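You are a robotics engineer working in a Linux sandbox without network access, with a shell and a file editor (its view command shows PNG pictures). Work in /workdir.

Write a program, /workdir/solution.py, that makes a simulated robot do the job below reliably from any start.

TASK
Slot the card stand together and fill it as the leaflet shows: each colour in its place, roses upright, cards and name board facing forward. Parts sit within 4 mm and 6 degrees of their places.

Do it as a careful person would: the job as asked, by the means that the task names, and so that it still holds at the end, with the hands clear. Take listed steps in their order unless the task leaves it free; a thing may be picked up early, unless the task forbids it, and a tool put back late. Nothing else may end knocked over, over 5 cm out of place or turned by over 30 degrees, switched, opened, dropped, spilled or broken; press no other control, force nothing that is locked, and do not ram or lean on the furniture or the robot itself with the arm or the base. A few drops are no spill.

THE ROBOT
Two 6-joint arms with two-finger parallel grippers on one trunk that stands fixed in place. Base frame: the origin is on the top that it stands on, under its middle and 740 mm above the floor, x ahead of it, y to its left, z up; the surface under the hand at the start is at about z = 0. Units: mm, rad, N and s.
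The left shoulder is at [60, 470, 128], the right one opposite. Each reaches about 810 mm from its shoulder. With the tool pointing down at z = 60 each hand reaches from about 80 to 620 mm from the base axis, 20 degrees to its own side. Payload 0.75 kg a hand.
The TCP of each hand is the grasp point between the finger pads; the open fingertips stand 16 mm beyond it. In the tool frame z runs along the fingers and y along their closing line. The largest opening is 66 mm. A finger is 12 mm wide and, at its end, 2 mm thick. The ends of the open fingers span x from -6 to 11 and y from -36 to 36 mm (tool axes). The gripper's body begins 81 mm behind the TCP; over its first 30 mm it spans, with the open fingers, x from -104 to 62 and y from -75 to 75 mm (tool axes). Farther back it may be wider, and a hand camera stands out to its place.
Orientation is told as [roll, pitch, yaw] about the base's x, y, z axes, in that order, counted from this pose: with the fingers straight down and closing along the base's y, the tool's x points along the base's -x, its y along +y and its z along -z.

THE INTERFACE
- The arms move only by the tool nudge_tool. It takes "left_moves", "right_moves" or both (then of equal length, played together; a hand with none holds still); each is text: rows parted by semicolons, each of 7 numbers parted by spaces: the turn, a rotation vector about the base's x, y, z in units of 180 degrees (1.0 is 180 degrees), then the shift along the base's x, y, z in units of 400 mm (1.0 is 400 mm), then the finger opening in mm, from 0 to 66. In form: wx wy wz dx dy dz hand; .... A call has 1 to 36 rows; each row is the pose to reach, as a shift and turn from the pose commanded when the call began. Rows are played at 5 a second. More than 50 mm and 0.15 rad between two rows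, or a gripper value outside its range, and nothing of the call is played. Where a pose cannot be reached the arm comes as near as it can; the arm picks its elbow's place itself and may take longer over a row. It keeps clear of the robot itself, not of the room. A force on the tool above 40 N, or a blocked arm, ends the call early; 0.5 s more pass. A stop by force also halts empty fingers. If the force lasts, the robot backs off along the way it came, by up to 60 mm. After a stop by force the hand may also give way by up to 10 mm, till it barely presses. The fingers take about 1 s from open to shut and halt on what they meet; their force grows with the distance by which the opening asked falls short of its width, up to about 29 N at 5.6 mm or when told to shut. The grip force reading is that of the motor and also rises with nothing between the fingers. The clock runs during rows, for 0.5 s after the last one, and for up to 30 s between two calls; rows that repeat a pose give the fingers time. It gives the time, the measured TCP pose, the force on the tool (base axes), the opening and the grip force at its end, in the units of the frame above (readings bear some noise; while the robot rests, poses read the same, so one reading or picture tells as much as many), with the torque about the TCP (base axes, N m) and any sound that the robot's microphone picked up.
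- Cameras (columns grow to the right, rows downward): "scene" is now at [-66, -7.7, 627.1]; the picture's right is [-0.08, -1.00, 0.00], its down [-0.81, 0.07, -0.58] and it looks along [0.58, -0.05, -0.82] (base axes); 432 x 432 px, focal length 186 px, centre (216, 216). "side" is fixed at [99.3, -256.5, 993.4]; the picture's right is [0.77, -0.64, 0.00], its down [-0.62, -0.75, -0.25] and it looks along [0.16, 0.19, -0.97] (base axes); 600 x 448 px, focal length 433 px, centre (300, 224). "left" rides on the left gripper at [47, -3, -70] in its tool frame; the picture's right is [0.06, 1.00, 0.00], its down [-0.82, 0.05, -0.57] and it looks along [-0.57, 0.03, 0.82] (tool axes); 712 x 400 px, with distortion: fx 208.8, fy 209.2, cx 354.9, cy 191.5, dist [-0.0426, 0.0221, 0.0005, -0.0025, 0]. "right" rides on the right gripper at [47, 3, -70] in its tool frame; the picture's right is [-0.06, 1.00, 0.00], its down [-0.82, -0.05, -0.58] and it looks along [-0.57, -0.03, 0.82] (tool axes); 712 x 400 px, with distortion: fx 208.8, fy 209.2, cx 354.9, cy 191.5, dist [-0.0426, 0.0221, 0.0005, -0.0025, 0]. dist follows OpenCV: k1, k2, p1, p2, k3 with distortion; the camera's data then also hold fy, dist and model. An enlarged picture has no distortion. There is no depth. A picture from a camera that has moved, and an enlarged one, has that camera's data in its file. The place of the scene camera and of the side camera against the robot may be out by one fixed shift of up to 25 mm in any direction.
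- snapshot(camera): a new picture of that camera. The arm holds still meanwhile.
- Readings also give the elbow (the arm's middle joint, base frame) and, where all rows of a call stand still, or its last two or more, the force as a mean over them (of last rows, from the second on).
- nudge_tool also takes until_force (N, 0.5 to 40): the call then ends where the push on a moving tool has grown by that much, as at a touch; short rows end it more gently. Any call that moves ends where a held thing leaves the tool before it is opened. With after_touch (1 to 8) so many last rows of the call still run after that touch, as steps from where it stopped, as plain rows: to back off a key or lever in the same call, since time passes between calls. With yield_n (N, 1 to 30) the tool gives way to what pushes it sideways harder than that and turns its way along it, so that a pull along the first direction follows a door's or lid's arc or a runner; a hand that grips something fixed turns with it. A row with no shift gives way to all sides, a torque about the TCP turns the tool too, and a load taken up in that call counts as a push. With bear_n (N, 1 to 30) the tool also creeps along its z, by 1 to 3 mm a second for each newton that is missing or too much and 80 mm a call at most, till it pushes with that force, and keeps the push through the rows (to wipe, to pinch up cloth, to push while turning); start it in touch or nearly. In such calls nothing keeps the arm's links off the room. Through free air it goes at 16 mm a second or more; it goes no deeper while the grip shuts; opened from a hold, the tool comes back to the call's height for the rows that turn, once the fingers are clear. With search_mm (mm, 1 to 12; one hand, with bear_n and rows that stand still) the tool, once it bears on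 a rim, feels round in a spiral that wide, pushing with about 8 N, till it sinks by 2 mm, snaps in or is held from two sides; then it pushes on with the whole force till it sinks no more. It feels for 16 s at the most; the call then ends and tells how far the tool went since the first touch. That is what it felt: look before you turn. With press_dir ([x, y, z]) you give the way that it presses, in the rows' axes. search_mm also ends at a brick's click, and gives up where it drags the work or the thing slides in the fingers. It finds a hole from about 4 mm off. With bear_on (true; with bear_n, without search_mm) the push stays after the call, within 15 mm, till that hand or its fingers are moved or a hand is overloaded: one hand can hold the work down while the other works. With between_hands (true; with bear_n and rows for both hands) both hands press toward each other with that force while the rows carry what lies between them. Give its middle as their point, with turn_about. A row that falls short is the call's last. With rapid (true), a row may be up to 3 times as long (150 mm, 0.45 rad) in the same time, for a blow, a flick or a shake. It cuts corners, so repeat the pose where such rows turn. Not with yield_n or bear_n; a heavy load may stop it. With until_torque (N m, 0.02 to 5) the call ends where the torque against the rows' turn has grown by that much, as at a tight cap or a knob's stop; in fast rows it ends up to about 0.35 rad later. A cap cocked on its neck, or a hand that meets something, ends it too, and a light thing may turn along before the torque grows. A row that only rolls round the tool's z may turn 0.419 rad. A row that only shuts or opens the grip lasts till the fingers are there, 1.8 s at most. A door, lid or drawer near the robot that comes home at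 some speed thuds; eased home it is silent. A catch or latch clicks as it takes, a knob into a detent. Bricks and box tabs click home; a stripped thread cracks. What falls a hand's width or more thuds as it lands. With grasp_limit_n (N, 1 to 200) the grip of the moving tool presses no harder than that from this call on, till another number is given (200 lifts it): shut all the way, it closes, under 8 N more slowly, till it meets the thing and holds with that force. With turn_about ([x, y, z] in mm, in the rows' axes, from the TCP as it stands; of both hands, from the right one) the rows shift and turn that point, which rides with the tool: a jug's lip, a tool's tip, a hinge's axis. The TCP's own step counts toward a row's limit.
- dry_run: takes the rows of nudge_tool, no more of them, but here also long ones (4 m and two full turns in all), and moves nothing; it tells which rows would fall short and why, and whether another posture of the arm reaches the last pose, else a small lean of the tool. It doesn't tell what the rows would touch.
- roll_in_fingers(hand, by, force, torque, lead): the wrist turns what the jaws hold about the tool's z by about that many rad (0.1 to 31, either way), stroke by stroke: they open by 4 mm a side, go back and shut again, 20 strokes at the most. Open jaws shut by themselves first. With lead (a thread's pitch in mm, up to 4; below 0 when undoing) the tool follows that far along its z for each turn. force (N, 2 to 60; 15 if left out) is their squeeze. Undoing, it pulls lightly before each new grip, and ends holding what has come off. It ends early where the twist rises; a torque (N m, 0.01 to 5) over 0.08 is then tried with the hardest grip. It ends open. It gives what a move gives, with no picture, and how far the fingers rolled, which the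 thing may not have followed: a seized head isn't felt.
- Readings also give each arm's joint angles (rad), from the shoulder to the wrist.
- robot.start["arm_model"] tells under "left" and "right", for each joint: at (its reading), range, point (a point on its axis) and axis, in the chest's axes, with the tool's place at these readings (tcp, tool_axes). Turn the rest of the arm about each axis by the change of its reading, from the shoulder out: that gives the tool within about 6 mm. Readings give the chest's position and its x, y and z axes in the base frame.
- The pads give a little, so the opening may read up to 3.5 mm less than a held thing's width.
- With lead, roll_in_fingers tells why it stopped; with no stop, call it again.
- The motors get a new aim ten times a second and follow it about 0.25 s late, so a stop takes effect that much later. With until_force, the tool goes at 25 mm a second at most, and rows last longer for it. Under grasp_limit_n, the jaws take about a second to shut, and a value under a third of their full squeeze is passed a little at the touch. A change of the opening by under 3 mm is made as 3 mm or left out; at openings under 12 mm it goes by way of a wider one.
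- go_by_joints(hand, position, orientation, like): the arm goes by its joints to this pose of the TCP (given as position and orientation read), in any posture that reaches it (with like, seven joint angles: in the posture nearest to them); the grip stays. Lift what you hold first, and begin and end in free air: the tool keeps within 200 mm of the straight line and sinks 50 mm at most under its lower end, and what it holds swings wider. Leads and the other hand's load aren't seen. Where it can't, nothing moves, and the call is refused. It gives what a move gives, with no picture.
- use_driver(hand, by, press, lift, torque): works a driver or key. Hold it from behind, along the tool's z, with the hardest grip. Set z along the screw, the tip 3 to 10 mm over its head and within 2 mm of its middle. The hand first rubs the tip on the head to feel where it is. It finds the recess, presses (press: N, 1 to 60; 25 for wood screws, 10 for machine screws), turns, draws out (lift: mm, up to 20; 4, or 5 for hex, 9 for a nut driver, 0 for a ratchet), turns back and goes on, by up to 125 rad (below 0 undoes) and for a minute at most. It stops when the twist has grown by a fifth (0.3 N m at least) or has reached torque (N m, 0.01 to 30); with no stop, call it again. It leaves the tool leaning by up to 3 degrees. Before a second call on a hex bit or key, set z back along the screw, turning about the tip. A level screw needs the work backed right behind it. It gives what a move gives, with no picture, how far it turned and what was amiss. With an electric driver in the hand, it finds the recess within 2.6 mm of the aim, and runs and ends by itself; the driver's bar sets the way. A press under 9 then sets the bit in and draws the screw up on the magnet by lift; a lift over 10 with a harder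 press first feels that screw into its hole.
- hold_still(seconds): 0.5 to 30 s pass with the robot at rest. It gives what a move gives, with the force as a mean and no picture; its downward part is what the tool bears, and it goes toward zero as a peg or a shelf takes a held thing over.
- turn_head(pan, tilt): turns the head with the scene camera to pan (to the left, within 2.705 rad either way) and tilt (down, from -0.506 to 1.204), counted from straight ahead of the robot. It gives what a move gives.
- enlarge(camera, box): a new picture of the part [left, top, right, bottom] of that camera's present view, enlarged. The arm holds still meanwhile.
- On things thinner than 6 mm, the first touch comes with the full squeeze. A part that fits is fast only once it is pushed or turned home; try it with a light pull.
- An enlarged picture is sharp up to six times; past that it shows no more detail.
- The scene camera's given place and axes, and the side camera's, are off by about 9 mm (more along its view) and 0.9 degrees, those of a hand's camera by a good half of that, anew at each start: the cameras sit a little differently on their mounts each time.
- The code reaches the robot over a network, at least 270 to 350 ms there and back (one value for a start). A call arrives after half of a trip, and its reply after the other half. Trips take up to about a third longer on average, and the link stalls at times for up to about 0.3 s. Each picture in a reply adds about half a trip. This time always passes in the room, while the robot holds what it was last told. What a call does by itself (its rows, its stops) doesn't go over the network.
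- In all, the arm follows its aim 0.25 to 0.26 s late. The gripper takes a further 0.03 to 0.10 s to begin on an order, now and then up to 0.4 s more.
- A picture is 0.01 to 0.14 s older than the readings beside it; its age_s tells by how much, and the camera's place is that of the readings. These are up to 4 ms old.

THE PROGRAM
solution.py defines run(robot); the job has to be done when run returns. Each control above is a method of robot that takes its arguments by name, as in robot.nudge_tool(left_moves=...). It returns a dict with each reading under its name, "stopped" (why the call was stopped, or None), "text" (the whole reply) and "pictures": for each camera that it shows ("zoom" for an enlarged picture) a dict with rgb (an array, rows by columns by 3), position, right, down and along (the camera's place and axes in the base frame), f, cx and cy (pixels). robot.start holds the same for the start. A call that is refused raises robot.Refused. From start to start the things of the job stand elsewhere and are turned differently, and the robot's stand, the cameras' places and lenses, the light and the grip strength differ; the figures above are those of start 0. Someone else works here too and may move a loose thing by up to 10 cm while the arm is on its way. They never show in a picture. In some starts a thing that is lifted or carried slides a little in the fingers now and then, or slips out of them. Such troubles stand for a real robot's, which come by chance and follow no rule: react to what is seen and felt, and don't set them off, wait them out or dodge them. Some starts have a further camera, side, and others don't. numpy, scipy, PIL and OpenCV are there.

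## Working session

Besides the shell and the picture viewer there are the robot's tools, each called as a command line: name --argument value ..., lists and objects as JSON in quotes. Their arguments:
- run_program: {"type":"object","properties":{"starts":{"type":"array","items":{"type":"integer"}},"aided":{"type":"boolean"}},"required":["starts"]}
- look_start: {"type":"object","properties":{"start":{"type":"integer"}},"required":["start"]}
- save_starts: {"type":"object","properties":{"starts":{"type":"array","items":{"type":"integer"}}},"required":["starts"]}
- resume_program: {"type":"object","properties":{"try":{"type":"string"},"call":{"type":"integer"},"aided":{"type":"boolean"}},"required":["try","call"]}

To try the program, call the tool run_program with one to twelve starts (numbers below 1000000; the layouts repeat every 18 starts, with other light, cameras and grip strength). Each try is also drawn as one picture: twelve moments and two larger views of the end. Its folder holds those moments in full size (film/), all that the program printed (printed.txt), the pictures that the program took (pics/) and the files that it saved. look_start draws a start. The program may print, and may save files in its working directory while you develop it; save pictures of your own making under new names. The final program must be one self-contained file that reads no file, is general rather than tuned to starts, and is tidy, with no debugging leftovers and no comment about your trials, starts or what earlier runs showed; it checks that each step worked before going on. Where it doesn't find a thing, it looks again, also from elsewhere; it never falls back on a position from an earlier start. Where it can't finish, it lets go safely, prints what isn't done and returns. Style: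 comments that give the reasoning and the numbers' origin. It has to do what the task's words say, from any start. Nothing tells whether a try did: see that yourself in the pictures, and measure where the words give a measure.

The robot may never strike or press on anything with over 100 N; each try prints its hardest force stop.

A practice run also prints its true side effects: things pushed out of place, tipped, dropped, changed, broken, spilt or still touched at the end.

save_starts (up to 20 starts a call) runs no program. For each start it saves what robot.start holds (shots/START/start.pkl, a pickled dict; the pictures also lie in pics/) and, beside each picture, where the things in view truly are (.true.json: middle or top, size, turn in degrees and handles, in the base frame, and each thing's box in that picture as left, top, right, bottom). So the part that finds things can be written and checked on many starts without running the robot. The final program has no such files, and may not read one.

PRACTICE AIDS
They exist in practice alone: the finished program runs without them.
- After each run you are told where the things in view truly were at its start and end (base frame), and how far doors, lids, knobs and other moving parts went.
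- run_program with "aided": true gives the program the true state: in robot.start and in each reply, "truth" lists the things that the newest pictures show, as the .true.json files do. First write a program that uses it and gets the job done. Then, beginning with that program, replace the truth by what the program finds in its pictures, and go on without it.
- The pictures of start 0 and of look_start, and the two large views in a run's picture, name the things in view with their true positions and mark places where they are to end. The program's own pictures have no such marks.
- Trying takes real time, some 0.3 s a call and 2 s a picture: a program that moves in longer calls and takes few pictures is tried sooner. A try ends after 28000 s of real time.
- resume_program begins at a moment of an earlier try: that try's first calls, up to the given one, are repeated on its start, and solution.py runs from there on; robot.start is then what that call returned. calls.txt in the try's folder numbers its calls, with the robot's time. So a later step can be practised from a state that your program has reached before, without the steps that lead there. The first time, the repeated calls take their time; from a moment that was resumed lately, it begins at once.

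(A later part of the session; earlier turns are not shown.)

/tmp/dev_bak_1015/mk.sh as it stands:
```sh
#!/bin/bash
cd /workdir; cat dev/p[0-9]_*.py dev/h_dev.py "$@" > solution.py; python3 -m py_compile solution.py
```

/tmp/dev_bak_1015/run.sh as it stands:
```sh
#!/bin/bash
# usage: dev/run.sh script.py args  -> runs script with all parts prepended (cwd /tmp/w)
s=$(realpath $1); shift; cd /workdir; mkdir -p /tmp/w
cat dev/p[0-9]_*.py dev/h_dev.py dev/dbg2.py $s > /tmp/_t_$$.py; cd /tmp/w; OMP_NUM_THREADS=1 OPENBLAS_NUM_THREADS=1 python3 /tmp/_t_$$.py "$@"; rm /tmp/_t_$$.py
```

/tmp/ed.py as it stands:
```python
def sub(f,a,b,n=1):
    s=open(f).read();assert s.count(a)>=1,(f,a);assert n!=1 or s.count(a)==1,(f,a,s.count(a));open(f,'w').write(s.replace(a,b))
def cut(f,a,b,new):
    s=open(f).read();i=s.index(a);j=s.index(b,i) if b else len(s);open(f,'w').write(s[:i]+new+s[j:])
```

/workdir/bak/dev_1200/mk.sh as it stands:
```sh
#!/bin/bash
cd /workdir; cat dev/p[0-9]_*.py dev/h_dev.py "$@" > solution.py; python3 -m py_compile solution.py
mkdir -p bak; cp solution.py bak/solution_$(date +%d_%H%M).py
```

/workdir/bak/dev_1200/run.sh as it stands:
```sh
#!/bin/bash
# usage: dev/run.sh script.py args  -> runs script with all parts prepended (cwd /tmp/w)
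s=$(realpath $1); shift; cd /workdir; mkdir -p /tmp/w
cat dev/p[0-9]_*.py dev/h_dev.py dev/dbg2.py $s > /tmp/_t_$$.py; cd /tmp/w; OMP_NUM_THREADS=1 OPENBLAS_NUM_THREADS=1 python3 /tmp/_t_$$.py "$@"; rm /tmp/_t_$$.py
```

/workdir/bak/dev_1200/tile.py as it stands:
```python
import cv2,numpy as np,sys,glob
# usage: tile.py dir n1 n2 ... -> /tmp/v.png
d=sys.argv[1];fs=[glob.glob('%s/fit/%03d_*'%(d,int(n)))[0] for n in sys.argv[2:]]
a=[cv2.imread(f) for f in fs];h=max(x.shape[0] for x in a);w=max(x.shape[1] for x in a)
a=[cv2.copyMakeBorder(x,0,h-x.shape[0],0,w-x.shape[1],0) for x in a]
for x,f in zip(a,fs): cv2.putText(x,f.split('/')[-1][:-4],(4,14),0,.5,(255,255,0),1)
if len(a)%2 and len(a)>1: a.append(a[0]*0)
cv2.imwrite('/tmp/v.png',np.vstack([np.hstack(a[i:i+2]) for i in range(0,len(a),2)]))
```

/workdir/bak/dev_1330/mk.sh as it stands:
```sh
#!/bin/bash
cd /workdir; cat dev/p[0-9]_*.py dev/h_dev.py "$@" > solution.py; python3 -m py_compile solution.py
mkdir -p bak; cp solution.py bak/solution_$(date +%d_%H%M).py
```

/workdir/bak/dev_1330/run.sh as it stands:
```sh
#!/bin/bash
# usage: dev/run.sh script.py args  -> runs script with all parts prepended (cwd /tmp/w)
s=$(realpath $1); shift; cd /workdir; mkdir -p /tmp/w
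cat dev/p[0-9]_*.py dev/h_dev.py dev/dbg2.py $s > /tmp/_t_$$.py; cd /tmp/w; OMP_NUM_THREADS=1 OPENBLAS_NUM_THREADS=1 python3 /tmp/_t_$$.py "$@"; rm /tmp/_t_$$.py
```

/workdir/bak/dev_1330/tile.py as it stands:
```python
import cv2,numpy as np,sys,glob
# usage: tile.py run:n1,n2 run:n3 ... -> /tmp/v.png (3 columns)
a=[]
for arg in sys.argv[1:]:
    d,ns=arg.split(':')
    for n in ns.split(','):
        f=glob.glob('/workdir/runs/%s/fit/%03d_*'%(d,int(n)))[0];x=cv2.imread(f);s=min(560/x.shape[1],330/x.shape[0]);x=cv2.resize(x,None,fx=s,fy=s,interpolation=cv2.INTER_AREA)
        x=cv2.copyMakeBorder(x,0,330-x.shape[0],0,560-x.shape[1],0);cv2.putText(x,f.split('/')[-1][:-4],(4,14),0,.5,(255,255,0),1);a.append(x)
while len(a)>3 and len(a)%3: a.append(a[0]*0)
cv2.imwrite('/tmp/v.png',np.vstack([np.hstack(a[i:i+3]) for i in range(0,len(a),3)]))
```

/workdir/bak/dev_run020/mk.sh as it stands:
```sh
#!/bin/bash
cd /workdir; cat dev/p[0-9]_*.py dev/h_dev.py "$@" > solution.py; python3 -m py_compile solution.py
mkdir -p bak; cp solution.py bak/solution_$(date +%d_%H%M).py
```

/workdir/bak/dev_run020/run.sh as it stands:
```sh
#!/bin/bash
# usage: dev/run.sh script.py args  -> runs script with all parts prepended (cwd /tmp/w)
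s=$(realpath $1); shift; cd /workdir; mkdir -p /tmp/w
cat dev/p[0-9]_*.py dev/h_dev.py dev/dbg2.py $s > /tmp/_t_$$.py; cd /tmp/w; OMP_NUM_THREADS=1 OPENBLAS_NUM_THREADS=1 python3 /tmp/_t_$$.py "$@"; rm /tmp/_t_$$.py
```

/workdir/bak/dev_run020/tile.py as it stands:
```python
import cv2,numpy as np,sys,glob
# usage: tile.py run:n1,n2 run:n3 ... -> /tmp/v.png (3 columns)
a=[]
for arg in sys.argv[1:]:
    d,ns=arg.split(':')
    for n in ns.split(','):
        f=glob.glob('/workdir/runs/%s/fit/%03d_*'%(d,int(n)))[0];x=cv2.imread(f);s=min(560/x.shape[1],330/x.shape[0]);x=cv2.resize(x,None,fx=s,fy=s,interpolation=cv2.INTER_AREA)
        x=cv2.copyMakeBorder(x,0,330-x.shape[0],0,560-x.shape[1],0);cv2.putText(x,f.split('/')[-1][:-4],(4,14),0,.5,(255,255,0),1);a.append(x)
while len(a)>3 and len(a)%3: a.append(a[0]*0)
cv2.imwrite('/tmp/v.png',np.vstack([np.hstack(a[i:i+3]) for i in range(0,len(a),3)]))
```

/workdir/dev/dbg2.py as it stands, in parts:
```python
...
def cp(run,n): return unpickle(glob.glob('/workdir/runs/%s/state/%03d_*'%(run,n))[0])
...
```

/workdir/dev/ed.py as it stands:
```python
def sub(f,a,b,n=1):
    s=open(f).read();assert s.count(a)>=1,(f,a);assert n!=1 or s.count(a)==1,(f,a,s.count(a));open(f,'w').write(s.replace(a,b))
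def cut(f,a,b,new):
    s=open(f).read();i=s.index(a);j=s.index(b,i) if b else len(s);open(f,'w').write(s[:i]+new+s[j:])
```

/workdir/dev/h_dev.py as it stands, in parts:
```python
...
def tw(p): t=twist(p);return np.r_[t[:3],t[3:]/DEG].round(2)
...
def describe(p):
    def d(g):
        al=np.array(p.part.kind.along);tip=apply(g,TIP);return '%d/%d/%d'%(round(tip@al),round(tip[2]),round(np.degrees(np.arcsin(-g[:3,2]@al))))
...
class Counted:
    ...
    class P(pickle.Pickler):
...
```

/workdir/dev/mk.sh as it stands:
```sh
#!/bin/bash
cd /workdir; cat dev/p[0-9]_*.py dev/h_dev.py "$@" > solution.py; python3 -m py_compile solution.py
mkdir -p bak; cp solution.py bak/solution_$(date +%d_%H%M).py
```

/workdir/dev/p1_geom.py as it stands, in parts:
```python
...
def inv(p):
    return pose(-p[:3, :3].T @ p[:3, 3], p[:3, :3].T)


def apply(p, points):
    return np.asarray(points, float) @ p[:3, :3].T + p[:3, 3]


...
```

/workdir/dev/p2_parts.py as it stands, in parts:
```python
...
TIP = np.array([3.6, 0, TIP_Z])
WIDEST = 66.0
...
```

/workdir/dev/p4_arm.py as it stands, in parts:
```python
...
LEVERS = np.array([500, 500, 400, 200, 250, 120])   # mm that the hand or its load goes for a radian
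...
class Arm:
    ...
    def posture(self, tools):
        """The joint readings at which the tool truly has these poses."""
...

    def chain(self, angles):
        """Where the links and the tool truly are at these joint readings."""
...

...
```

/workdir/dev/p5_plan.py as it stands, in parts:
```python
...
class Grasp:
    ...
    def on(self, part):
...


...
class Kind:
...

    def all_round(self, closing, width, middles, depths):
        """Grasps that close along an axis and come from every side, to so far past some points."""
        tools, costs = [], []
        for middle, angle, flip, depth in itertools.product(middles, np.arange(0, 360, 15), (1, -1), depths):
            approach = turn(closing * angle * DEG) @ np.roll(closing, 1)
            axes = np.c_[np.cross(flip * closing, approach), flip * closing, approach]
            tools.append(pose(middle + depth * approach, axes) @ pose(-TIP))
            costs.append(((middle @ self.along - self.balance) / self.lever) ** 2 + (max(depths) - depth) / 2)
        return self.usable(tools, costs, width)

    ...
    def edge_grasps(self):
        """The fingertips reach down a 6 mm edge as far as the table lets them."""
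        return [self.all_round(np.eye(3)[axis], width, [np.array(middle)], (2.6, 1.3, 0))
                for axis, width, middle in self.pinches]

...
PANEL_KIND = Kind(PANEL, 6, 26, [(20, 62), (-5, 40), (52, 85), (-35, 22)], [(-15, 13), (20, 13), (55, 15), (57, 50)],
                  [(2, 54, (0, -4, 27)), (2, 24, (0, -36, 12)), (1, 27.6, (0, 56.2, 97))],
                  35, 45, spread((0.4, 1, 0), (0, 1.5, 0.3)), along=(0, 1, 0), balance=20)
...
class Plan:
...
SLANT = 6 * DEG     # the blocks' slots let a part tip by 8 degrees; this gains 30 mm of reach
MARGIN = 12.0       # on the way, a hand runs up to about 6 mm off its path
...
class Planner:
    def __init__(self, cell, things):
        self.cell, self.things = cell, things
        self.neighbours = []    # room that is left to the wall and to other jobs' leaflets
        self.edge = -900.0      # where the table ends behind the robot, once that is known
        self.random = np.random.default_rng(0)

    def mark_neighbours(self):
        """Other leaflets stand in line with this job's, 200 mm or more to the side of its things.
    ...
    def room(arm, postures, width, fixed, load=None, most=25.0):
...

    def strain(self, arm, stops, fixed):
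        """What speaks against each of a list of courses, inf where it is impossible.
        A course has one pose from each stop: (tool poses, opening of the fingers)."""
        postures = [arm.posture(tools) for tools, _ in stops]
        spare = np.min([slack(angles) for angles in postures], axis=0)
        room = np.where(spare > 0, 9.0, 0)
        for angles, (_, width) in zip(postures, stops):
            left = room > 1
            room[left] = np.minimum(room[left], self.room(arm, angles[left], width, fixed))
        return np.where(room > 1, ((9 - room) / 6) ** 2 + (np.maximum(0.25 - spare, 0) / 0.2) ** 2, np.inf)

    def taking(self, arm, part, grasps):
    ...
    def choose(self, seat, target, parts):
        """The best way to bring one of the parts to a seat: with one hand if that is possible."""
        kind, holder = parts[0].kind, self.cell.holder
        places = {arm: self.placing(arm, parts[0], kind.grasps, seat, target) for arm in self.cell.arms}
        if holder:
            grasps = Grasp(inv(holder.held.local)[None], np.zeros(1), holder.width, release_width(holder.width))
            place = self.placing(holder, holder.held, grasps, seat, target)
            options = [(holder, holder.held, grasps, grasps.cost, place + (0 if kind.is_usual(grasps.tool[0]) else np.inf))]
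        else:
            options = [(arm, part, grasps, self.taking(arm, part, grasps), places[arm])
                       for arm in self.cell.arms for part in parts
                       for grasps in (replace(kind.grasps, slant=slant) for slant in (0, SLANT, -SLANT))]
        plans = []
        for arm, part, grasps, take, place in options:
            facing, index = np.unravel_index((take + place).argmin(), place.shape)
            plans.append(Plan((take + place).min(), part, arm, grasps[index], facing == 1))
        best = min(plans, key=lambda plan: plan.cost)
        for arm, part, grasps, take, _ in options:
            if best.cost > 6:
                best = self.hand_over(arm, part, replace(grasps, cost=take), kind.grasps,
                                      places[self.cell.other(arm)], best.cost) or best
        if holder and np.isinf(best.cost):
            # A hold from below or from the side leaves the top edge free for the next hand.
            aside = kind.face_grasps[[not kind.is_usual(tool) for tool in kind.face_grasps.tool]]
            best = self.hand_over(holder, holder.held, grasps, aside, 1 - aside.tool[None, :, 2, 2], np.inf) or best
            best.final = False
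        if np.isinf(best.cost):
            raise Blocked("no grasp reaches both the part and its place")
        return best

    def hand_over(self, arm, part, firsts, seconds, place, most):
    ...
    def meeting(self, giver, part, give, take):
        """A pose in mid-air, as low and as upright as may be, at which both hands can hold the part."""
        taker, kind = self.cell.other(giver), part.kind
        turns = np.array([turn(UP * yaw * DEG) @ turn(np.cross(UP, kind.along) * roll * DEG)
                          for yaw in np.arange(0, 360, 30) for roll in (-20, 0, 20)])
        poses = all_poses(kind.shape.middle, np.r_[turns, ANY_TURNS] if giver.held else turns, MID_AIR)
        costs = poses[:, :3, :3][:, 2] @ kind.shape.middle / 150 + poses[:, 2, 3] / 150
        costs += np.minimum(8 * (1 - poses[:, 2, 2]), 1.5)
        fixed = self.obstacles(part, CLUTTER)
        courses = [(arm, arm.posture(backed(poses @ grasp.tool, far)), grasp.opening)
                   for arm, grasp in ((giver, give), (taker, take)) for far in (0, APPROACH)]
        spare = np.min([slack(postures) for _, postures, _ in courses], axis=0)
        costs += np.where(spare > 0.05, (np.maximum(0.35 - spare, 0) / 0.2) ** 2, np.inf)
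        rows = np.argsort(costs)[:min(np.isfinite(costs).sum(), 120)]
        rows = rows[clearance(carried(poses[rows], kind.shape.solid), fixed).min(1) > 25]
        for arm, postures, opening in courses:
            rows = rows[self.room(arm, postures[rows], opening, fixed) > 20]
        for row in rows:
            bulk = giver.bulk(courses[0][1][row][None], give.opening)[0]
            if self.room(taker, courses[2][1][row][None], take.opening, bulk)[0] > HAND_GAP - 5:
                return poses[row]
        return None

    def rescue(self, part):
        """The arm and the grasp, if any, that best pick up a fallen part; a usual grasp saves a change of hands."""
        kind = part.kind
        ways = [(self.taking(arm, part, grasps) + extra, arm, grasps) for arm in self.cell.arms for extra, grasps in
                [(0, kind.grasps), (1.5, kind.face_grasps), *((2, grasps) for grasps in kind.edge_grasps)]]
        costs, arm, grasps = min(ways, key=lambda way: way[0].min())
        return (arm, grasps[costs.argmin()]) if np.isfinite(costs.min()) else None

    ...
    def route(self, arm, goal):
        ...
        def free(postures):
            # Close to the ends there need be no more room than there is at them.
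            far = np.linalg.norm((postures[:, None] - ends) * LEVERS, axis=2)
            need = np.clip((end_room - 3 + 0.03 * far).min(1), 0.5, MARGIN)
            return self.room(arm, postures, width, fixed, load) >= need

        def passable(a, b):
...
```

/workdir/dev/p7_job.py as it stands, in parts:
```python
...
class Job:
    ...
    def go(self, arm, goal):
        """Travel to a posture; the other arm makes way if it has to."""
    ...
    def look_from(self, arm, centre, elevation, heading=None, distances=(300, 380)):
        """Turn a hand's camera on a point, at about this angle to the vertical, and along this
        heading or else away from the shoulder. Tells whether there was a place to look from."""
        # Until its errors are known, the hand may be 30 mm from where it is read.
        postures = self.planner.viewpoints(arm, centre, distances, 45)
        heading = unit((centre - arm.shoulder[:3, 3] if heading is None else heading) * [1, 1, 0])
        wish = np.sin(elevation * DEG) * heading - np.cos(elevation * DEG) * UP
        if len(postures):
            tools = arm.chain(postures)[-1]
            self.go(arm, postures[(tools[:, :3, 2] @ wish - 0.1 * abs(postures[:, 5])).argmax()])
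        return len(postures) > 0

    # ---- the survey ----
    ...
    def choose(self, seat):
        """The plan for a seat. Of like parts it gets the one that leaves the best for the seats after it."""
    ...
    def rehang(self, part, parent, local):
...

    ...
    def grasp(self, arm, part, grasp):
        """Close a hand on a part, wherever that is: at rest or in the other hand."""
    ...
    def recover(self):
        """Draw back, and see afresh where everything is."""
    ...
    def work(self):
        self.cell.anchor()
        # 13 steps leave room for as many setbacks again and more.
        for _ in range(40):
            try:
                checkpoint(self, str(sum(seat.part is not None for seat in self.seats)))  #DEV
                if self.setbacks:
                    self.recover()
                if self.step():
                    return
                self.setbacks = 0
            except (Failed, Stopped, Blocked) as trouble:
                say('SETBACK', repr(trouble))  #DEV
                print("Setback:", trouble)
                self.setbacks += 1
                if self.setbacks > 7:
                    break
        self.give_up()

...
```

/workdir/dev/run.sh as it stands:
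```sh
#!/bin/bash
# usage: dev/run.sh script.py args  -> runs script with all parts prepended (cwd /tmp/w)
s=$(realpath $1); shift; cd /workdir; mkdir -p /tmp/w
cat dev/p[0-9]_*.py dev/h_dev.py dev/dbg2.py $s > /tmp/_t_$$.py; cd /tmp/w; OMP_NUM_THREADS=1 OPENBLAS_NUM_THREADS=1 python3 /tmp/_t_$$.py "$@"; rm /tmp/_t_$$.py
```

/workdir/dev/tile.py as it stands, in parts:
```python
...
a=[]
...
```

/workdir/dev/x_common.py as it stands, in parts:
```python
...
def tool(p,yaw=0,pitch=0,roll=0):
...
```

View /tmp/v.png

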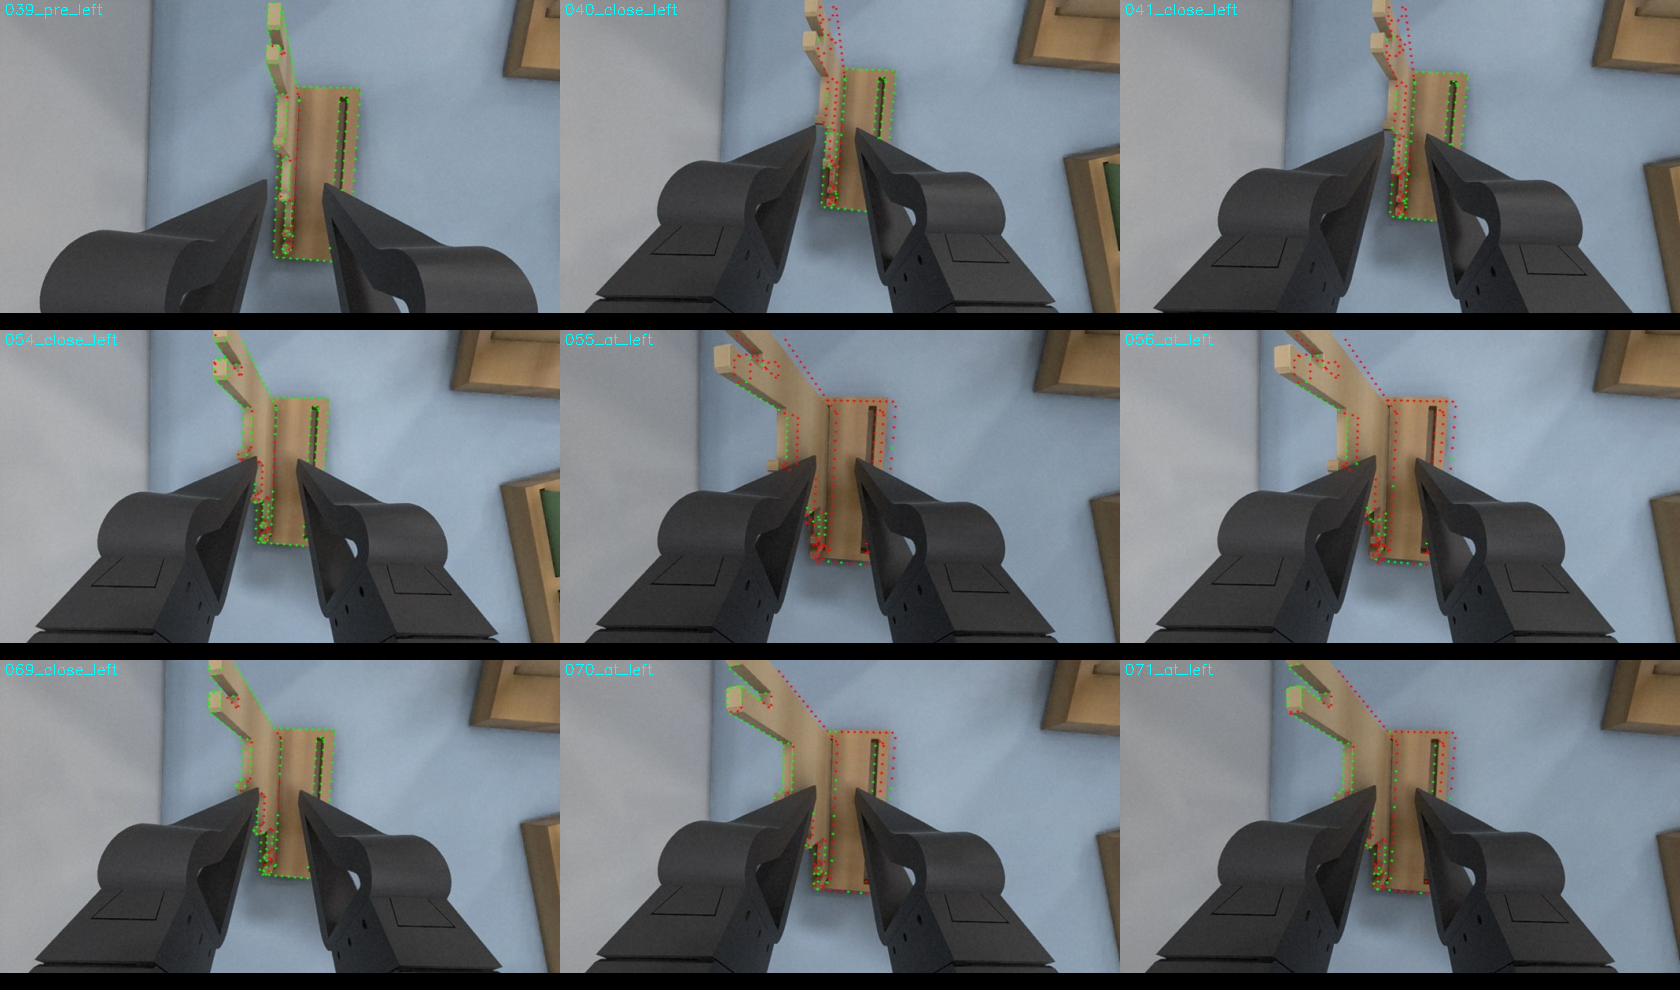

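```bash
cd /workdir/dev; cat > e1.py <<'E'
from ed import *
f='p5_plan.py'
sub(f,"""            # Close to the ends there need be no more room than there is at them.
            far = np.linalg.norm((postures[:, None] - ends) * LEVERS, axis=2)
            need = np.clip((end_room - 3 + 0.03 * far).min(1), 0.5, MARGIN)
            return self.room(arm, postures, width, fixed, load) >= need
""","""            # Close to the ends there need be no more room than there is at them.
            far = np.linalg.norm((postures[:, None] - ends) * LEVERS, axis=2)
            need = np.maximum(end_room - 3 + 0.03 * far, np.minimum(end_room - 1, 0.5)).min(1)
            return self.room(arm, postures, width, fixed, load) >= np.minimum(need, MARGIN)
""")
sub(f,"""    def all_round(self, closing""","""    def slanted(self, slant):
        \"\"\"The usual grasps for a part that is to be tipped; the fingers have to pass its top while it is upright.\"\"\"
        return replace(self.grasps, slant=slant, opening=min(self.opening + 2 * abs(slant) * self.shape.high[2], WIDEST))

    def all_round(self, closing""")
sub(f,"for grasps in (replace(kind.grasps, slant=slant) for slant in (0, SLANT, -SLANT))]","for grasps in map(kind.slanted, (0, SLANT, -SLANT))]")
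sub(f,"+ (max(depths) - depth) / 2)","+ 0.65 * depths.index(depth))")
sub(f,"""        \"\"\"The fingertips reach down a 6 mm edge as far as the table lets them.\"\"\"
        return [self.all_round(np.eye(3)[axis], width, [np.array(middle)], (2.6, 1.3, 0))""","""        \"\"\"The fingertips reach well past a 6 mm edge, or else as far as the table lets them.\"\"\"
        return [self.all_round(np.eye(3)[axis], width, [np.array(middle)], (11, 2.6, 1.3, 0))""")
sub(f,"""            best.final = False
        if np.isinf""","""            best.final = False
        elif np.isinf(best.cost) and any(np.isfinite(place).any() for place in places.values()):
            # With the fingers level, the arm reaches much farther.
            best = next((Plan(25, part, *way, turned=False, final=False) for part in parts if (way := self.rescue(part))), best)
        if np.isinf""")
sub(f,"""        self.random = np.random.default_rng(0)
""","""        self.random = np.random.default_rng(0)
        self.variety = 0.0      # how much chance may add to a cost, so that a plan that fails is not repeated
""")
sub(f,"""        return np.where(room > 1, ((9 - room) / 6) ** 2 + (np.maximum(0.25 - spare, 0) / 0.2) ** 2, np.inf)
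""","""        costs = ((9 - room) / 6) ** 2 + (np.maximum(0.25 - spare, 0) / 0.2) ** 2 + self.variety * self.random.random(len(room))
        return np.where(room > 1, costs, np.inf)
""")
sub(f,"""        costs += np.minimum(8 * (1 - poses[:, 2, 2]), 1.5)
""","""        costs += np.minimum(8 * (1 - poses[:, 2, 2]), 1.5) + self.variety * self.random.random(len(poses))
""")
sub(f,"that best pick up a fallen part;","that best pick up a part that has fallen or stands far off;")
f='p7_job.py'
sub(f,"""        if len(postures):
            tools = arm.chain(postures)[-1]
            self.go(arm, postures[(tools[:, :3, 2] @ wish - 0.1 * abs(postures[:, 5])).argmax()])
        return len(postures) > 0
""","""        costs = 0.1 * abs(postures[:, 5]) - arm.chain(postures)[-1][:, :3, 2] @ wish
        for angles in postures[np.argsort(costs)[:3]]:
            with contextlib.suppress(Blocked):
                self.go(arm, angles)
                return True
        return False
""")
sub(f,"""                if self.setbacks:
                    self.recover()
""","""                self.planner.variety = 0.5 * max(self.setbacks - 1, 0)
                if self.setbacks:
                    self.recover()
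""")
E
python3 e1.py; grep -n "best pick up" p5_plan.py; cat t13.py; cd ..; (for g in "0 1 2 3 4 5" "6 7 8 9 10 11" "12 13 14 15 16 17"; do dev/run.sh dev/t13.py 0 $g & done; wait) 2>&1 | cut -c1-260; nproc
```

```text
343:        """The arm and the grasp, if any, that best pick up a part that has fallen or stands far off; a usual grasp saves a change of hands."""
import io
amp=float(sys.argv[1])
for k in map(int,sys.argv[2:]):
    LOG=io.StringIO();j=found_job(k%18);r=np.random.default_rng(k)
    G=flat(*r.uniform(-1,1,2)*amp,r.uniform(-1,1)*amp*DEG/8)
    for x in j.kit.roots: x.local=G@x.local
    t0=time.process_time();y0=yaw_of(j.base.world);j.choose_front();L=LOG.getvalue().split('\n');i=int(np.cos(yaw_of(j.base.world)-y0)<0)
    print(k,'%.0fs'%(time.process_time()-t0),G[:2,3].round(),np.round(eval(L[26][7:].replace('np.float64','')),1),' | '.join(l[7:] for l in L[13*i:13*i+13] if 'BLOCK' in l or float(l.split()[4])>3.5),flush=True)
0 12s [ 0. -0.] [14.1 15.9] left panel l 7.9 -35/22/-10s
6 11s [ 0. -0.] [5.1 8. ] 
12 12s [-0.  0.] [5.2 5.7] 
13 12s [0. 0.] [5.1 6.1] 
7 13s [0. 0.] [24.3 11.2] back ledge r 8.7 -45/21/-40>20/21/0@[210   0  95]
1 16s [0. 0.] [40.  10.1] 
14 15s [ 0. -0.] [14.1 22.8] back rail r 4.5 20/26/20>-20/26/-30@[ 280 -110   90] | back ledge l 8.2 45/21/0s
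2 19s [-0. -0.] [25.2  7. ] 
8 18s [-0.  0.] [14.7 11.4] purple card l 4.1 -34/77/-20>34/77/20@[420   0  65] | red card l 4.3 -34/77/-30>34/77/10@[350   0  65]
15 11s [0. 0.] [ 9.9 14.7] red card l 3.8 -34/77/40
3 11s [-0. -0.] [12.8  5.1] 
9 11s [ 0. -0.] [ 5.  15.1] 
4 11s [0. 0.] [13.2  1.9] 
10 14s [ 0. -0.] [ 7.9 20.3] 
16 17s [ 0. -0.] [16.3  9. ] red card l 4.8 34/77/30>-34/77/-10@[420 125  67]
5 11s [0. 0.] [28.4 15.5] right panel l 9.6 20/62/-30s>52/85/20@[ 280 -110   51]
17 11s [ 0. -0.] [5.6 6.5] 
11 16s [-0. -0.] [16.   4.7] 
2
```

```bash
cd /workdir; cat > /tmp/t95.py <<'E'
j=cp('033_start95',194);P=j.planner;P.variety=0
seat=[s for s in j.seats if s.part is None][0]
for t in j.kit.things[:6]: print(t.name,tw(t.world))
plan=j.choose(seat);print(describe(plan),plan.grasp.width,plan.grasp.opening,plan.grasp.tool.round(2),apply(plan.grasp.tool,TIP))
arm=plan.arm;print(plan.grasp.on(plan.part),arm.posture(plan.grasp.on(plan.part)))
part=plan.part
j.rehang(part,arm.hand,inv(plan.grasp.tool));arm.held=part;arm.width=26
plan=j.choose(seat);print(describe(plan))
E
dev/run.sh /tmp/t95.py; cat dev/x_lean.py | head -20; sed -n '178,183p' runs/033_start95/calls.txt | cut -c1-150
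```

```text
base [ 326.06 -103.85    0.      0.     -0.    -90.83]
card block [229.96 172.54   0.     0.     0.   111.92]
panel block [ 585.21  106.26    0.     -0.     -0.   -176.12]
board block [ 425.73 -379.36    0.     -0.      0.    -95.17]
panel [ 605.59  106.84    5.87  -14.31   -0.54 -176.12]
panel [327.17 -34.14   6.32  -0.42  -0.36 -91.1 ]
l 25.0 56/94/0 partial 27.6 47.6 [[-0.26  0.   -0.97  5.76]
 [ 0.    1.    0.   56.2 ]
 [ 0.97  0.   -0.26 94.82]
 [ 0.    0.    0.    1.  ]] [-10.63  56.2   94.15]
[[  0.41   0.06   0.91 618.43]
 [  0.03  -1.     0.05  51.43]
 [  0.91   0.    -0.41 100.46]
 [  0.     0.     0.     1.  ]] [-0.86  0.96  0.85  1.23  0.87  1.55]
l 5.0 56/94/0>-5/40/-40@[ 210 -110  111]

RESUME=glob_=None
import glob
RESUME=sorted(glob.glob('/workdir/runs/024_start66/state/*_7.pkl'))[0]
_let=Job.let_go
def let_go(self,arm):
    part=arm.held;cell=self.cell
    if part.shape is not CARD or part.parent is not self.base: return _let(self,arm)
    seat=next(s for s in self.seats if s.part is None);place=self.place_of(seat);stand=self.kit.group(self.base)
    arm.held=None;floor=shifted(arm.chain(arm.wanted)[-1],-4*UP);local=inv(place)@floor
    def lean():
        self.model.reset(part,self.base,inv(self.base.world)@place,spread((1,1,2),(3,1.5,1)))
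        q=self.fit_part([cell.picture(cell.other(arm).camera,part.corners)],part,stand,'x');t=tw(inv(place)@part.world);return '%.1f(%.1f,%.1f)'%(t[3],t[2],q[part][0])
    for k in range(36):
        z,a=[(4,0),(-2,0),(4,2),(-2,2),(4,3.5),(-2,3.5)][k%6]
        cell.grip(arm,12);cell.line(arm,floor,4);cell.grip(arm,0)
        cell.line(arm,shifted(floor,6*UP),4)
        cell.line(arm,place@pose((0,0,z+9),(a*DEG,0,0))@pose((0,0,-9))@local,4)
        before=lean();cell.grip(arm,12);after=lean()
        cell.line(arm,backed(arm.chain(arm.wanted)[-1],30),8);back=lean()
178 395.0 s enlarge
179 395.5 s enlarge
180 396.0 s enlarge
181 398.1 s nudge_tool
182 399.4 s nudge_tool
183 400.4 s go_by_joints
```

```bash
cd /workdir; ls runs/033_start95/state; cat > dev/x_res.py <<'E'

RESUME='/workdir/runs/033_start95/state/180_1.pkl'
_step=Job.step
def step(self):
    return _step(self) or sum(s.part is not None for s in self.seats)>=2
Job.step=step
E
dev/mk.sh dev/x_res.py
```

```text
002_0.pkl
041_0.pkl
082_1.pkl
090_1.pkl
125_1.pkl
158_1.pkl
180_1.pkl
194_1.pkl
206_1.pkl
218_1.pkl
```

resume_program --try "033_start95" --call 180 --aided true

```text
start 95: the program ran to its end; ended at 610 s after 109 calls; force stops 0; side effects: none; picture: runs/034_start95/film.png
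truly, at the start (base frame, mm): card stand base middle [327.0, -105.0, 10.0], turned -91.0 degrees; stepped side panel middle [549.0, 110.0, 64.0], turned -177.0 degrees; stepped side panel middle [593.0, 112.0, 64.0], turned -177.0 degrees; card ledge middle [182.0, -252.0, 15.0], turned -88.0 degrees; card ledge middle [249.0, -372.0, 15.0], turned -100.0 degrees; card ledge middle [335.0, -360.0, 15.0], turned 82.0 degrees; name board middle [405.0, -378.0, 21.0], turned -95.0 degrees; back rail middle [446.0, -382.0, 25.0], turned -95.0 degrees; greeting card middle [254.0, 122.0, 50.0], turned -68.0 degrees; greeting card middle [270.0, 245.0, 50.0], turned -68.0 degrees; greeting card middle [194.0, 98.0, 50.0], turned -68.0 degrees; greeting card middle [306.0, 143.0, 50.0], turned -68.0 degrees; greeting card middle [154.0, 198.0, 50.0], turned -68.0 degrees; greeting card middle [214.0, 223.0, 50.0], turned -68.0 degrees; wide slotted block middle [232.0, 172.0, 10.0], turned -68.0 degrees; low slotted block middle [425.0, -380.0, 7.0], turned -95.0 degrees
truly, at the end (base frame, mm): card stand base middle [327.0, -105.0, 10.0], turned -91.0 degrees; stepped side panel middle [328.0, -35.0, 65.0], turned -91.0 degrees; stepped side panel middle [325.0, -175.0, 65.0], turned -91.0 degrees; card ledge middle [182.0, -252.0, 15.0], turned -88.0 degrees; card ledge middle [249.0, -372.0, 15.0], turned -100.0 degrees; card ledge middle [335.0, -360.0, 15.0], turned 82.0 degrees; name board middle [405.0, -378.0, 21.0], turned -95.0 degrees; back rail middle [446.0, -382.0, 25.0], turned -95.0 degrees; greeting card middle [254.0, 122.0, 50.0], turned -68.0 degrees; greeting card middle [270.0, 245.0, 50.0], turned -68.0 degrees; greeting card middle [194.0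, 98.0, 50.0], turned -68.0 degrees; greeting card middle [306.0, 143.0, 50.0], turned -68.0 degrees; greeting card middle [154.0, 198.0, 50.0], turned -68.0 degrees; greeting card middle [214.0, 223.0, 50.0], turned -68.0 degrees; card stand leaflet middle [622.0, -296.0, 133.0], turned -94.0 degrees; low slotted block middle [425.0, -380.0, 7.0], turned -95.0 degrees
Setback: the panel is not where it was
DONE
```

```bash
cd /workdir; grep -vE 'print|creep|  try|  dip' runs/034_start95/log.txt | cut -c1-220 | head -50
```

```text
CHECKPOINT 182 1 t 398.3 wall 362
===== right panel l 25.0 56/94/0 partial 11.147729306
 fit 82 pre rank0 panel 0.86/161 panel  1.00/18
 moved [ 0.69  0.96 -1.48 -0.42 -0.81 -0.13]
 fit 84 close rank0 panel 0.87/193 panel  1.00/2
 fit 86 at rank0 panel 0.82/198
 grasp miss [-0.09  1.11 14.33 -0.17  8.23  0.19]
 fit 88 at rank0 panel 0.77/199
 grasp miss [ 0.11 -0.2  14.18  0.03  8.44  0.07]
 fit 90 at rank0 panel 0.12/194
SETBACK Failed('the panel is not where it was')
CHECKPOINT 214 1 t 460.3 wall 430
LOST panel [586.94 106.15   5.66 -11.86   0.16 177.88]
 fit 93 stock base 0.94/22 panel  0.81/113 panel 0.87/52 back r 0.64/2
 fit 96 seek rank0 panel 0.87/248
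 fit 99 seek rank0 panel 0.00/0
===== right panel l 7.5 20/62/-30>52/85/30@[140 110  51] 22.811823927
 fit 101 pre rank0 panel 0.85/167 panel  0.93/42
 moved [-0.27  0.86 -0.22  0.46 -0.01 -0.02]
 fit 103 close rank0 panel 0.89/142 panel  0.95/37
 fit 105 at rank0 panel 0.88/142 panel  1.00/34
 grasp miss [-0.52  0.48 -0.29  0.15  0.06  0.1 ]
 width 5.5
 fit 106 held rank0 panel 0.80/72
 in hand [ 0.57 -0.    0.04 -0.09 -0.08 -0.2 ] 5.5
 fit 108 pre rank0 panel 0.85/165 card b 0.87/39 pink 0.91/19 blue 0.89/17 red 1.00/16 purple 0.59/17
 moved [ 0.09 -0.63  1.04 -0.23  0.02  0.19]
 fit 110 close rank0 panel 0.85/195 card b 0.82/31 pink 0.96/14 blue 0.90/14 red 0.98/11 purple 0.65/19
 fit 112 at rank0 panel 0.83/179 card b 0.82/27 pink 0.98/10 blue 0.98/15 red 0.96/11 purple 0.71/16
 grasp miss [-0.44 -0.6   1.02 -0.15 -0.26  0.36]
 width 5.5
 watch 9 [0.8  0.95]
 fit 115 above rank0 panel 0.81/230 base 0.91/62 panel 0.89/26
  misses [ 0.67  6.92 30.43  1.87  6.73 37.73] tilt [ 2.99 -0.14 -0.49] in hand [-0.35 -0.08 -0.01 -0.08 -2.39 -0.03] base [ 326.21 -103.72  -90.82] F [-3.1 -2.1 -0.9] 5.5
 fit 118 near rank0 panel 0.88/214 base 0.87/54 panel 0.88/34
  misses [-0.4  -0.97 25.81  0.09 -0.98 25.26] tilt [-0.23 -0.12 -0.2 ] in hand [-0.41 -0.12  0.2  -0.09 -2.34  0.01] base [ 326.19 -103.85  -90.84] F [1.2 0.6 2.8] 5.5
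  start [-0.21 -0.21 18.51 -0.2  -0.21 18.07]
 fit 121 gate13 rank0 panel 0.84/236 base 0.83/44 panel 0.00/0
  misses [ 0.26 -0.27  7.64  0.21 -0.27  7.2 ] tilt [-0.18 -0.02  0.02] in hand [-0.3  -0.08 -0.06 -0.11 -2.39  0.04] base [ 326.16 -103.57  -90.82] F [1.8 0.2 2.7] 5.5
  end [-0.47 -0.29  2.62 -0.4  -0.29  2.32]
 fit 124 done rank0 panel 0.85/287 base 0.88/59 panel 0.75/18
PLACED right panel attempts 1 [-0.13 -0.03  0.29 -0.09  0.14 -0.07] (np.float64(0.8480557797767044), np.float64(287.3234848484849))
END wall 643
```

```bash
cd /workdir; python3 dev/tile.py 034_start95:82,84,85,86,88,90; grep -E '  dip|fit 8|miss' runs/034_start95/log.txt | head -14 | cut -c1-250
```

```text
 fit 82 pre rank0 panel 0.86/161 panel  1.00/18
 fit 84 close rank0 panel 0.87/193 panel  1.00/2
  dip across 1.91 along [-0.39 -0.25] joints [ 1.03 -4.29  4.72  4.59 -2.57 -5.93] way [ 1  1 -1 -1 -1  1] sag [  0.75 -12.87 -16.42   1.98   2.03   5.62]
  dip across 1.31 along [-1.68 -1.67] joints [-2.15 -3.82  2.66 -0.56  0.05 -1.88] way [ 1  1 -1 -1 -1  1] sag [  1.26 -15.02 -14.06   4.28   0.74   2.66]
 fit 86 at rank0 panel 0.82/198
 grasp miss [-0.09  1.11 14.33 -0.17  8.23  0.19]
  dip across 1.21 along [-1.04 -0.86] joints [-1.13 -3.19  4.95  7.07  0.69 -6.07] way [ 1  1 -1 -1 -1  1] sag [  1.26 -15.02 -14.06   4.28   0.74   2.66]
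  dip across 0.71 along [-0.94 -0.97] joints [-0.58 -4.89  5.86  0.05 -1.02 -0.05] way [ 1  1 -1 -1 -1  1] sag [  0.7  -16.62 -11.58   7.81   1.09  -0.38]
 fit 88 at rank0 panel 0.77/199
 grasp miss [ 0.11 -0.2  14.18  0.03  8.44  0.07]
  dip across 1.20 along [ 0.1  -0.02] joints [ 0.87 -2.82  3.09 -3.76  0.46  1.88] way [ 1  1 -1 -1 -1  1] sag [  0.7  -16.62 -11.58   7.81   1.09  -0.38]
  dip across 0.78 along [0.65 0.65] joints [ -0.84   6.76 -12.44  -0.31   9.38  -2.71] way [-1  1 -1  1 -1 -1] sag [  0.07 -20.85  -3.62  -2.21  -5.7    2.22]
 grasp miss [-0.52  0.48 -0.29  0.15  0.06  0.1 ]
  dip across 0.77 along [-1.02 -1.13] joints [-2.71  1.   -4.61  4.24  5.42 -6.26] way [ 1  1  1  1 -1 -1] sag [  0.74 -19.4   -0.61   0.38  -8.33   3.45]
```

View /tmp/v.png

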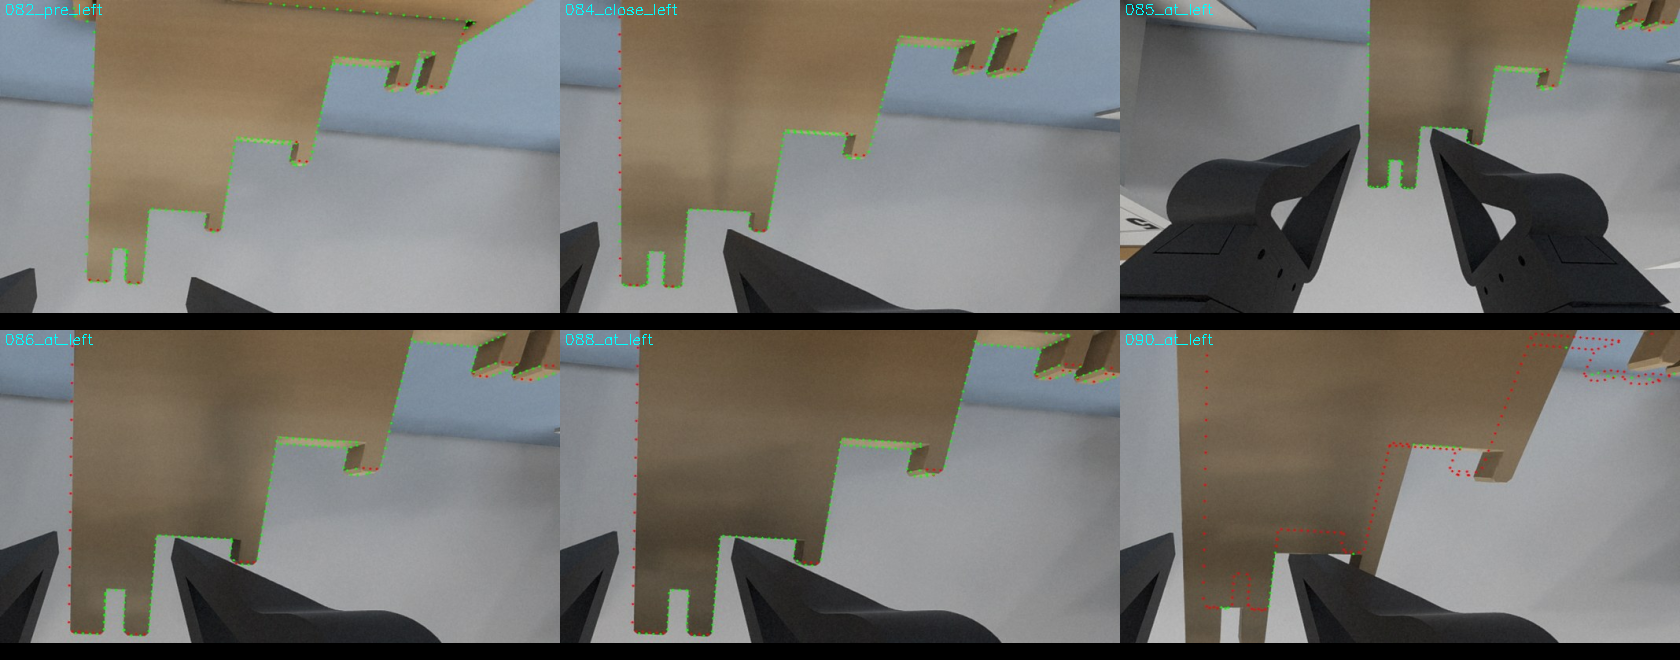

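```bash
cd /workdir; sed -i 's/(1, 27.6, (0, 56.2, 97))/(1, 27.6, (0, 56.2, 105))/' dev/p5_plan.py; dev/run.sh /tmp/t95.py | tail -12; dev/mk.sh dev/x_res.py
```

```text
board block [ 425.73 -379.36    0.     -0.      0.    -95.17]
panel [ 605.59  106.84    5.87  -14.31   -0.54 -176.12]
panel [327.17 -34.14   6.32  -0.42  -0.36 -91.1 ]
l 25.0 56/102/0 partial 27.6 47.6 [[ -0.26   0.    -0.97   5.76]
 [  0.     1.     0.    56.2 ]
 [  0.97   0.    -0.26 102.82]
 [  0.     0.     0.     1.  ]] [-10.63  56.2  102.15]
[[  0.41   0.06   0.91 619.72]
 [  0.03  -1.     0.05  51.51]
 [  0.91   0.    -0.41 108.35]
 [  0.     0.     0.     1.  ]] [-0.86  0.95  0.84  1.21  0.87  1.58]
l 5.0 56/102/0>-5/40/-40@[ 140 -110  111]
```

resume_program --try "033_start95" --call 180 --aided true

```text
start 95: the program ran to its end; ended at 533 s after 70 calls; force stops 0; side effects: none; picture: runs/035_start95/film.png
truly, at the start (base frame, mm): card stand base middle [327.0, -105.0, 10.0], turned -91.0 degrees; stepped side panel middle [549.0, 110.0, 64.0], turned -177.0 degrees; stepped side panel middle [593.0, 112.0, 64.0], turned -177.0 degrees; card ledge middle [182.0, -252.0, 15.0], turned -88.0 degrees; card ledge middle [249.0, -372.0, 15.0], turned -100.0 degrees; card ledge middle [335.0, -360.0, 15.0], turned 82.0 degrees; name board middle [405.0, -378.0, 21.0], turned -95.0 degrees; back rail middle [446.0, -382.0, 25.0], turned -95.0 degrees; greeting card middle [254.0, 122.0, 50.0], turned -68.0 degrees; greeting card middle [270.0, 245.0, 50.0], turned -68.0 degrees; greeting card middle [194.0, 98.0, 50.0], turned -68.0 degrees; greeting card middle [306.0, 143.0, 50.0], turned -68.0 degrees; greeting card middle [154.0, 198.0, 50.0],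 turned -68.0 degrees; greeting card middle [214.0, 223.0, 50.0], turned -68.0 degrees; wide slotted block middle [232.0, 172.0, 10.0], turned -68.0 degrees; low slotted block middle [425.0, -380.0, 7.0], turned -95.0 degrees
truly, at the end (base frame, mm): card stand base middle [327.0, -105.0, 10.0], turned -91.0 degrees; stepped side panel middle [328.0, -35.0, 65.0], turned -91.0 degrees; stepped side panel middle [325.0, -175.0, 65.0], turned -91.0 degrees; card ledge middle [182.0, -252.0, 15.0], turned -88.0 degrees; card ledge middle [249.0, -372.0, 15.0], turned -100.0 degrees; card ledge middle [335.0, -360.0, 15.0], turned 82.0 degrees; name board middle [405.0, -378.0, 21.0], turned -95.0 degrees; back rail middle [446.0, -382.0, 25.0], turned -95.0 degrees; greeting card middle [254.0, 122.0, 50.0], turned -68.0 degrees; greeting card middle [270.0, 245.0, 50.0], turned -68.0 degrees; greeting card middle [194.0, 98.0, 50.0], turned -68.0 degrees; greeting card middle [306.0, 143.0, 50.0], turned -68.0 degrees; greeting card middle [154.0, 198.0, 50.0], turned -68.0 degrees; greeting card middle [214.0, 223.0, 50.0], turned -68.0 degrees; wide slotted block middle [232.0, 172.0, 10.0], turned -68.0 degrees; low slotted block middle [425.0, -380.0, 7.0], turned -95.0 degrees
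DONE
```

```bash
cd /workdir; grep -vE 'print|creep|  try|  dip|  misses' runs/035_start95/log.txt | cut -c1-200 | head -50; sed -i 's/180_1.pkl/082_1.pkl/' dev/x_res.py; dev/mk.sh dev/x_res.py
```

```text
CHECKPOINT 182 1 t 398.3 wall 2
===== right panel l 25.0 56/105/0 partial 13.10790821
 fit 82 pre rank0 panel 0.88/170
 moved [ 0.13  1.15 -1.8  -1.09 -1.96 -0.07]
 fit 84 close rank0 panel 0.88/157
 fit 86 at rank0 panel 0.93/109
 grasp miss [ 0.26  0.45 -0.17 -0.1   0.15 -0.12]
 width 25.5
 fit 87 held rank1 panel 0.87/75
 in hand [ 9.39  0.02  1.14  0.01 -1.53 -2.25] 25.5
===== right panel l 5.6 57/114/0>-5/40/-40@[151  18  55] 14.240034072
 fit 89 pre rank0 panel 0.83/148 pink 0.96/19 blue 0.88/23
 moved [-0.04 -4.11 -1.1   0.78 -0.46  1.23]
 fit 91 close rank0 panel 0.89/100 pink 1.00/13 blue 0.88/19
 fit 93 at rank0 panel 0.78/131 pink 1.00/11 blue 0.92/19
 grasp miss [-0.05  0.52 -0.28 -0.59  0.33 -0.07]
 width 5.2
 watch 3 [0.97]
 fit 96 above rank0 panel 0.63/122 base 0.77/30 panel 1.00/2
 fit 99 near rank0 panel 0.69/138 base 0.80/37 panel 1.00/2
  start [-0.24  0.25 16.75 -0.1   0.25 16.28]
 fit 102 gate13 rank0 panel 0.78/151 base 0.66/31 panel 1.00/2
  end [ 1.01 -0.45  0.26  0.71 -0.45 -0.22]
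 fit 105 done rank0 panel 0.80/215 base 0.82/30 panel 0.56/43
PLACED right panel attempts 1 [0.13 0.13 0.21 0.04 0.21 0.11] (np.float64(0.7964906135538049), np.float64(215.04480519480518))
END wall 185
```

resume_program --try "033_start95" --call 82 --aided true

```text
start 95: the program ran to its end; ended at 325 s after 88 calls; force stops 0; side effects: none; picture: runs/036_start95/film.png
truly, at the start (base frame, mm): card stand base middle [327.0, -105.0, 10.0], turned -91.0 degrees; stepped side panel middle [549.0, 110.0, 64.0], turned -177.0 degrees; stepped side panel middle [593.0, 112.0, 64.0], turned -177.0 degrees; card ledge middle [182.0, -252.0, 15.0], turned -88.0 degrees; card ledge middle [249.0, -372.0, 15.0], turned -100.0 degrees; card ledge middle [335.0, -360.0, 15.0], turned 82.0 degrees; name board middle [405.0, -378.0, 21.0], turned -95.0 degrees; back rail middle [446.0, -382.0, 25.0], turned -95.0 degrees; greeting card middle [254.0, 122.0, 50.0], turned -68.0 degrees; greeting card middle [270.0, 245.0, 50.0], turned -68.0 degrees; greeting card middle [194.0, 98.0, 50.0], turned -68.0 degrees; greeting card middle [306.0, 143.0, 50.0], turned -68.0 degrees; greeting card middle [154.0, 198.0, 50.0], turned -68.0 degrees; greeting card middle [214.0, 223.0, 50.0], turned -68.0 degrees; wide slotted block middle [232.0, 172.0, 10.0], turned -68.0 degrees; low slotted block middle [425.0, -380.0, 7.0], turned -95.0 degrees
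truly, at the end (base frame, mm): card stand base middle [327.0, -105.0, 10.0], turned -91.0 degrees; stepped side panel middle [328.0, -35.0, 65.0], turned -91.0 degrees; stepped side panel middle [325.0, -175.0, 65.0], turned -91.0 degrees; card ledge middle [182.0, -252.0, 15.0], turned -88.0 degrees; card ledge middle [249.0, -372.0, 15.0], turned -100.0 degrees; card ledge middle [335.0, -360.0, 15.0], turned 82.0 degrees; name board middle [405.0, -378.0, 21.0], turned -95.0 degrees; back rail middle [446.0, -382.0, 25.0], turned -95.0 degrees; greeting card middle [254.0, 122.0, 50.0], turned -68.0 degrees; greeting card middle [270.0, 245.0, 50.0], turned -68.0 degrees; greeting card middle [194.0, 98.0, 50.0], turned -68.0 degrees; greeting card middle [306.0, 143.0, 50.0], turned -68.0 degrees; greeting card middle [154.0, 198.0, 50.0], turned -68.0 degrees; greeting card middle [214.0, 223.0, 50.0], turned -68.0 degrees; card stand leaflet middle [622.0, -296.0, 133.0], turned -94.0 degrees; low slotted block middle [425.0, -380.0, 7.0], turned -95.0 degrees
DONE
```

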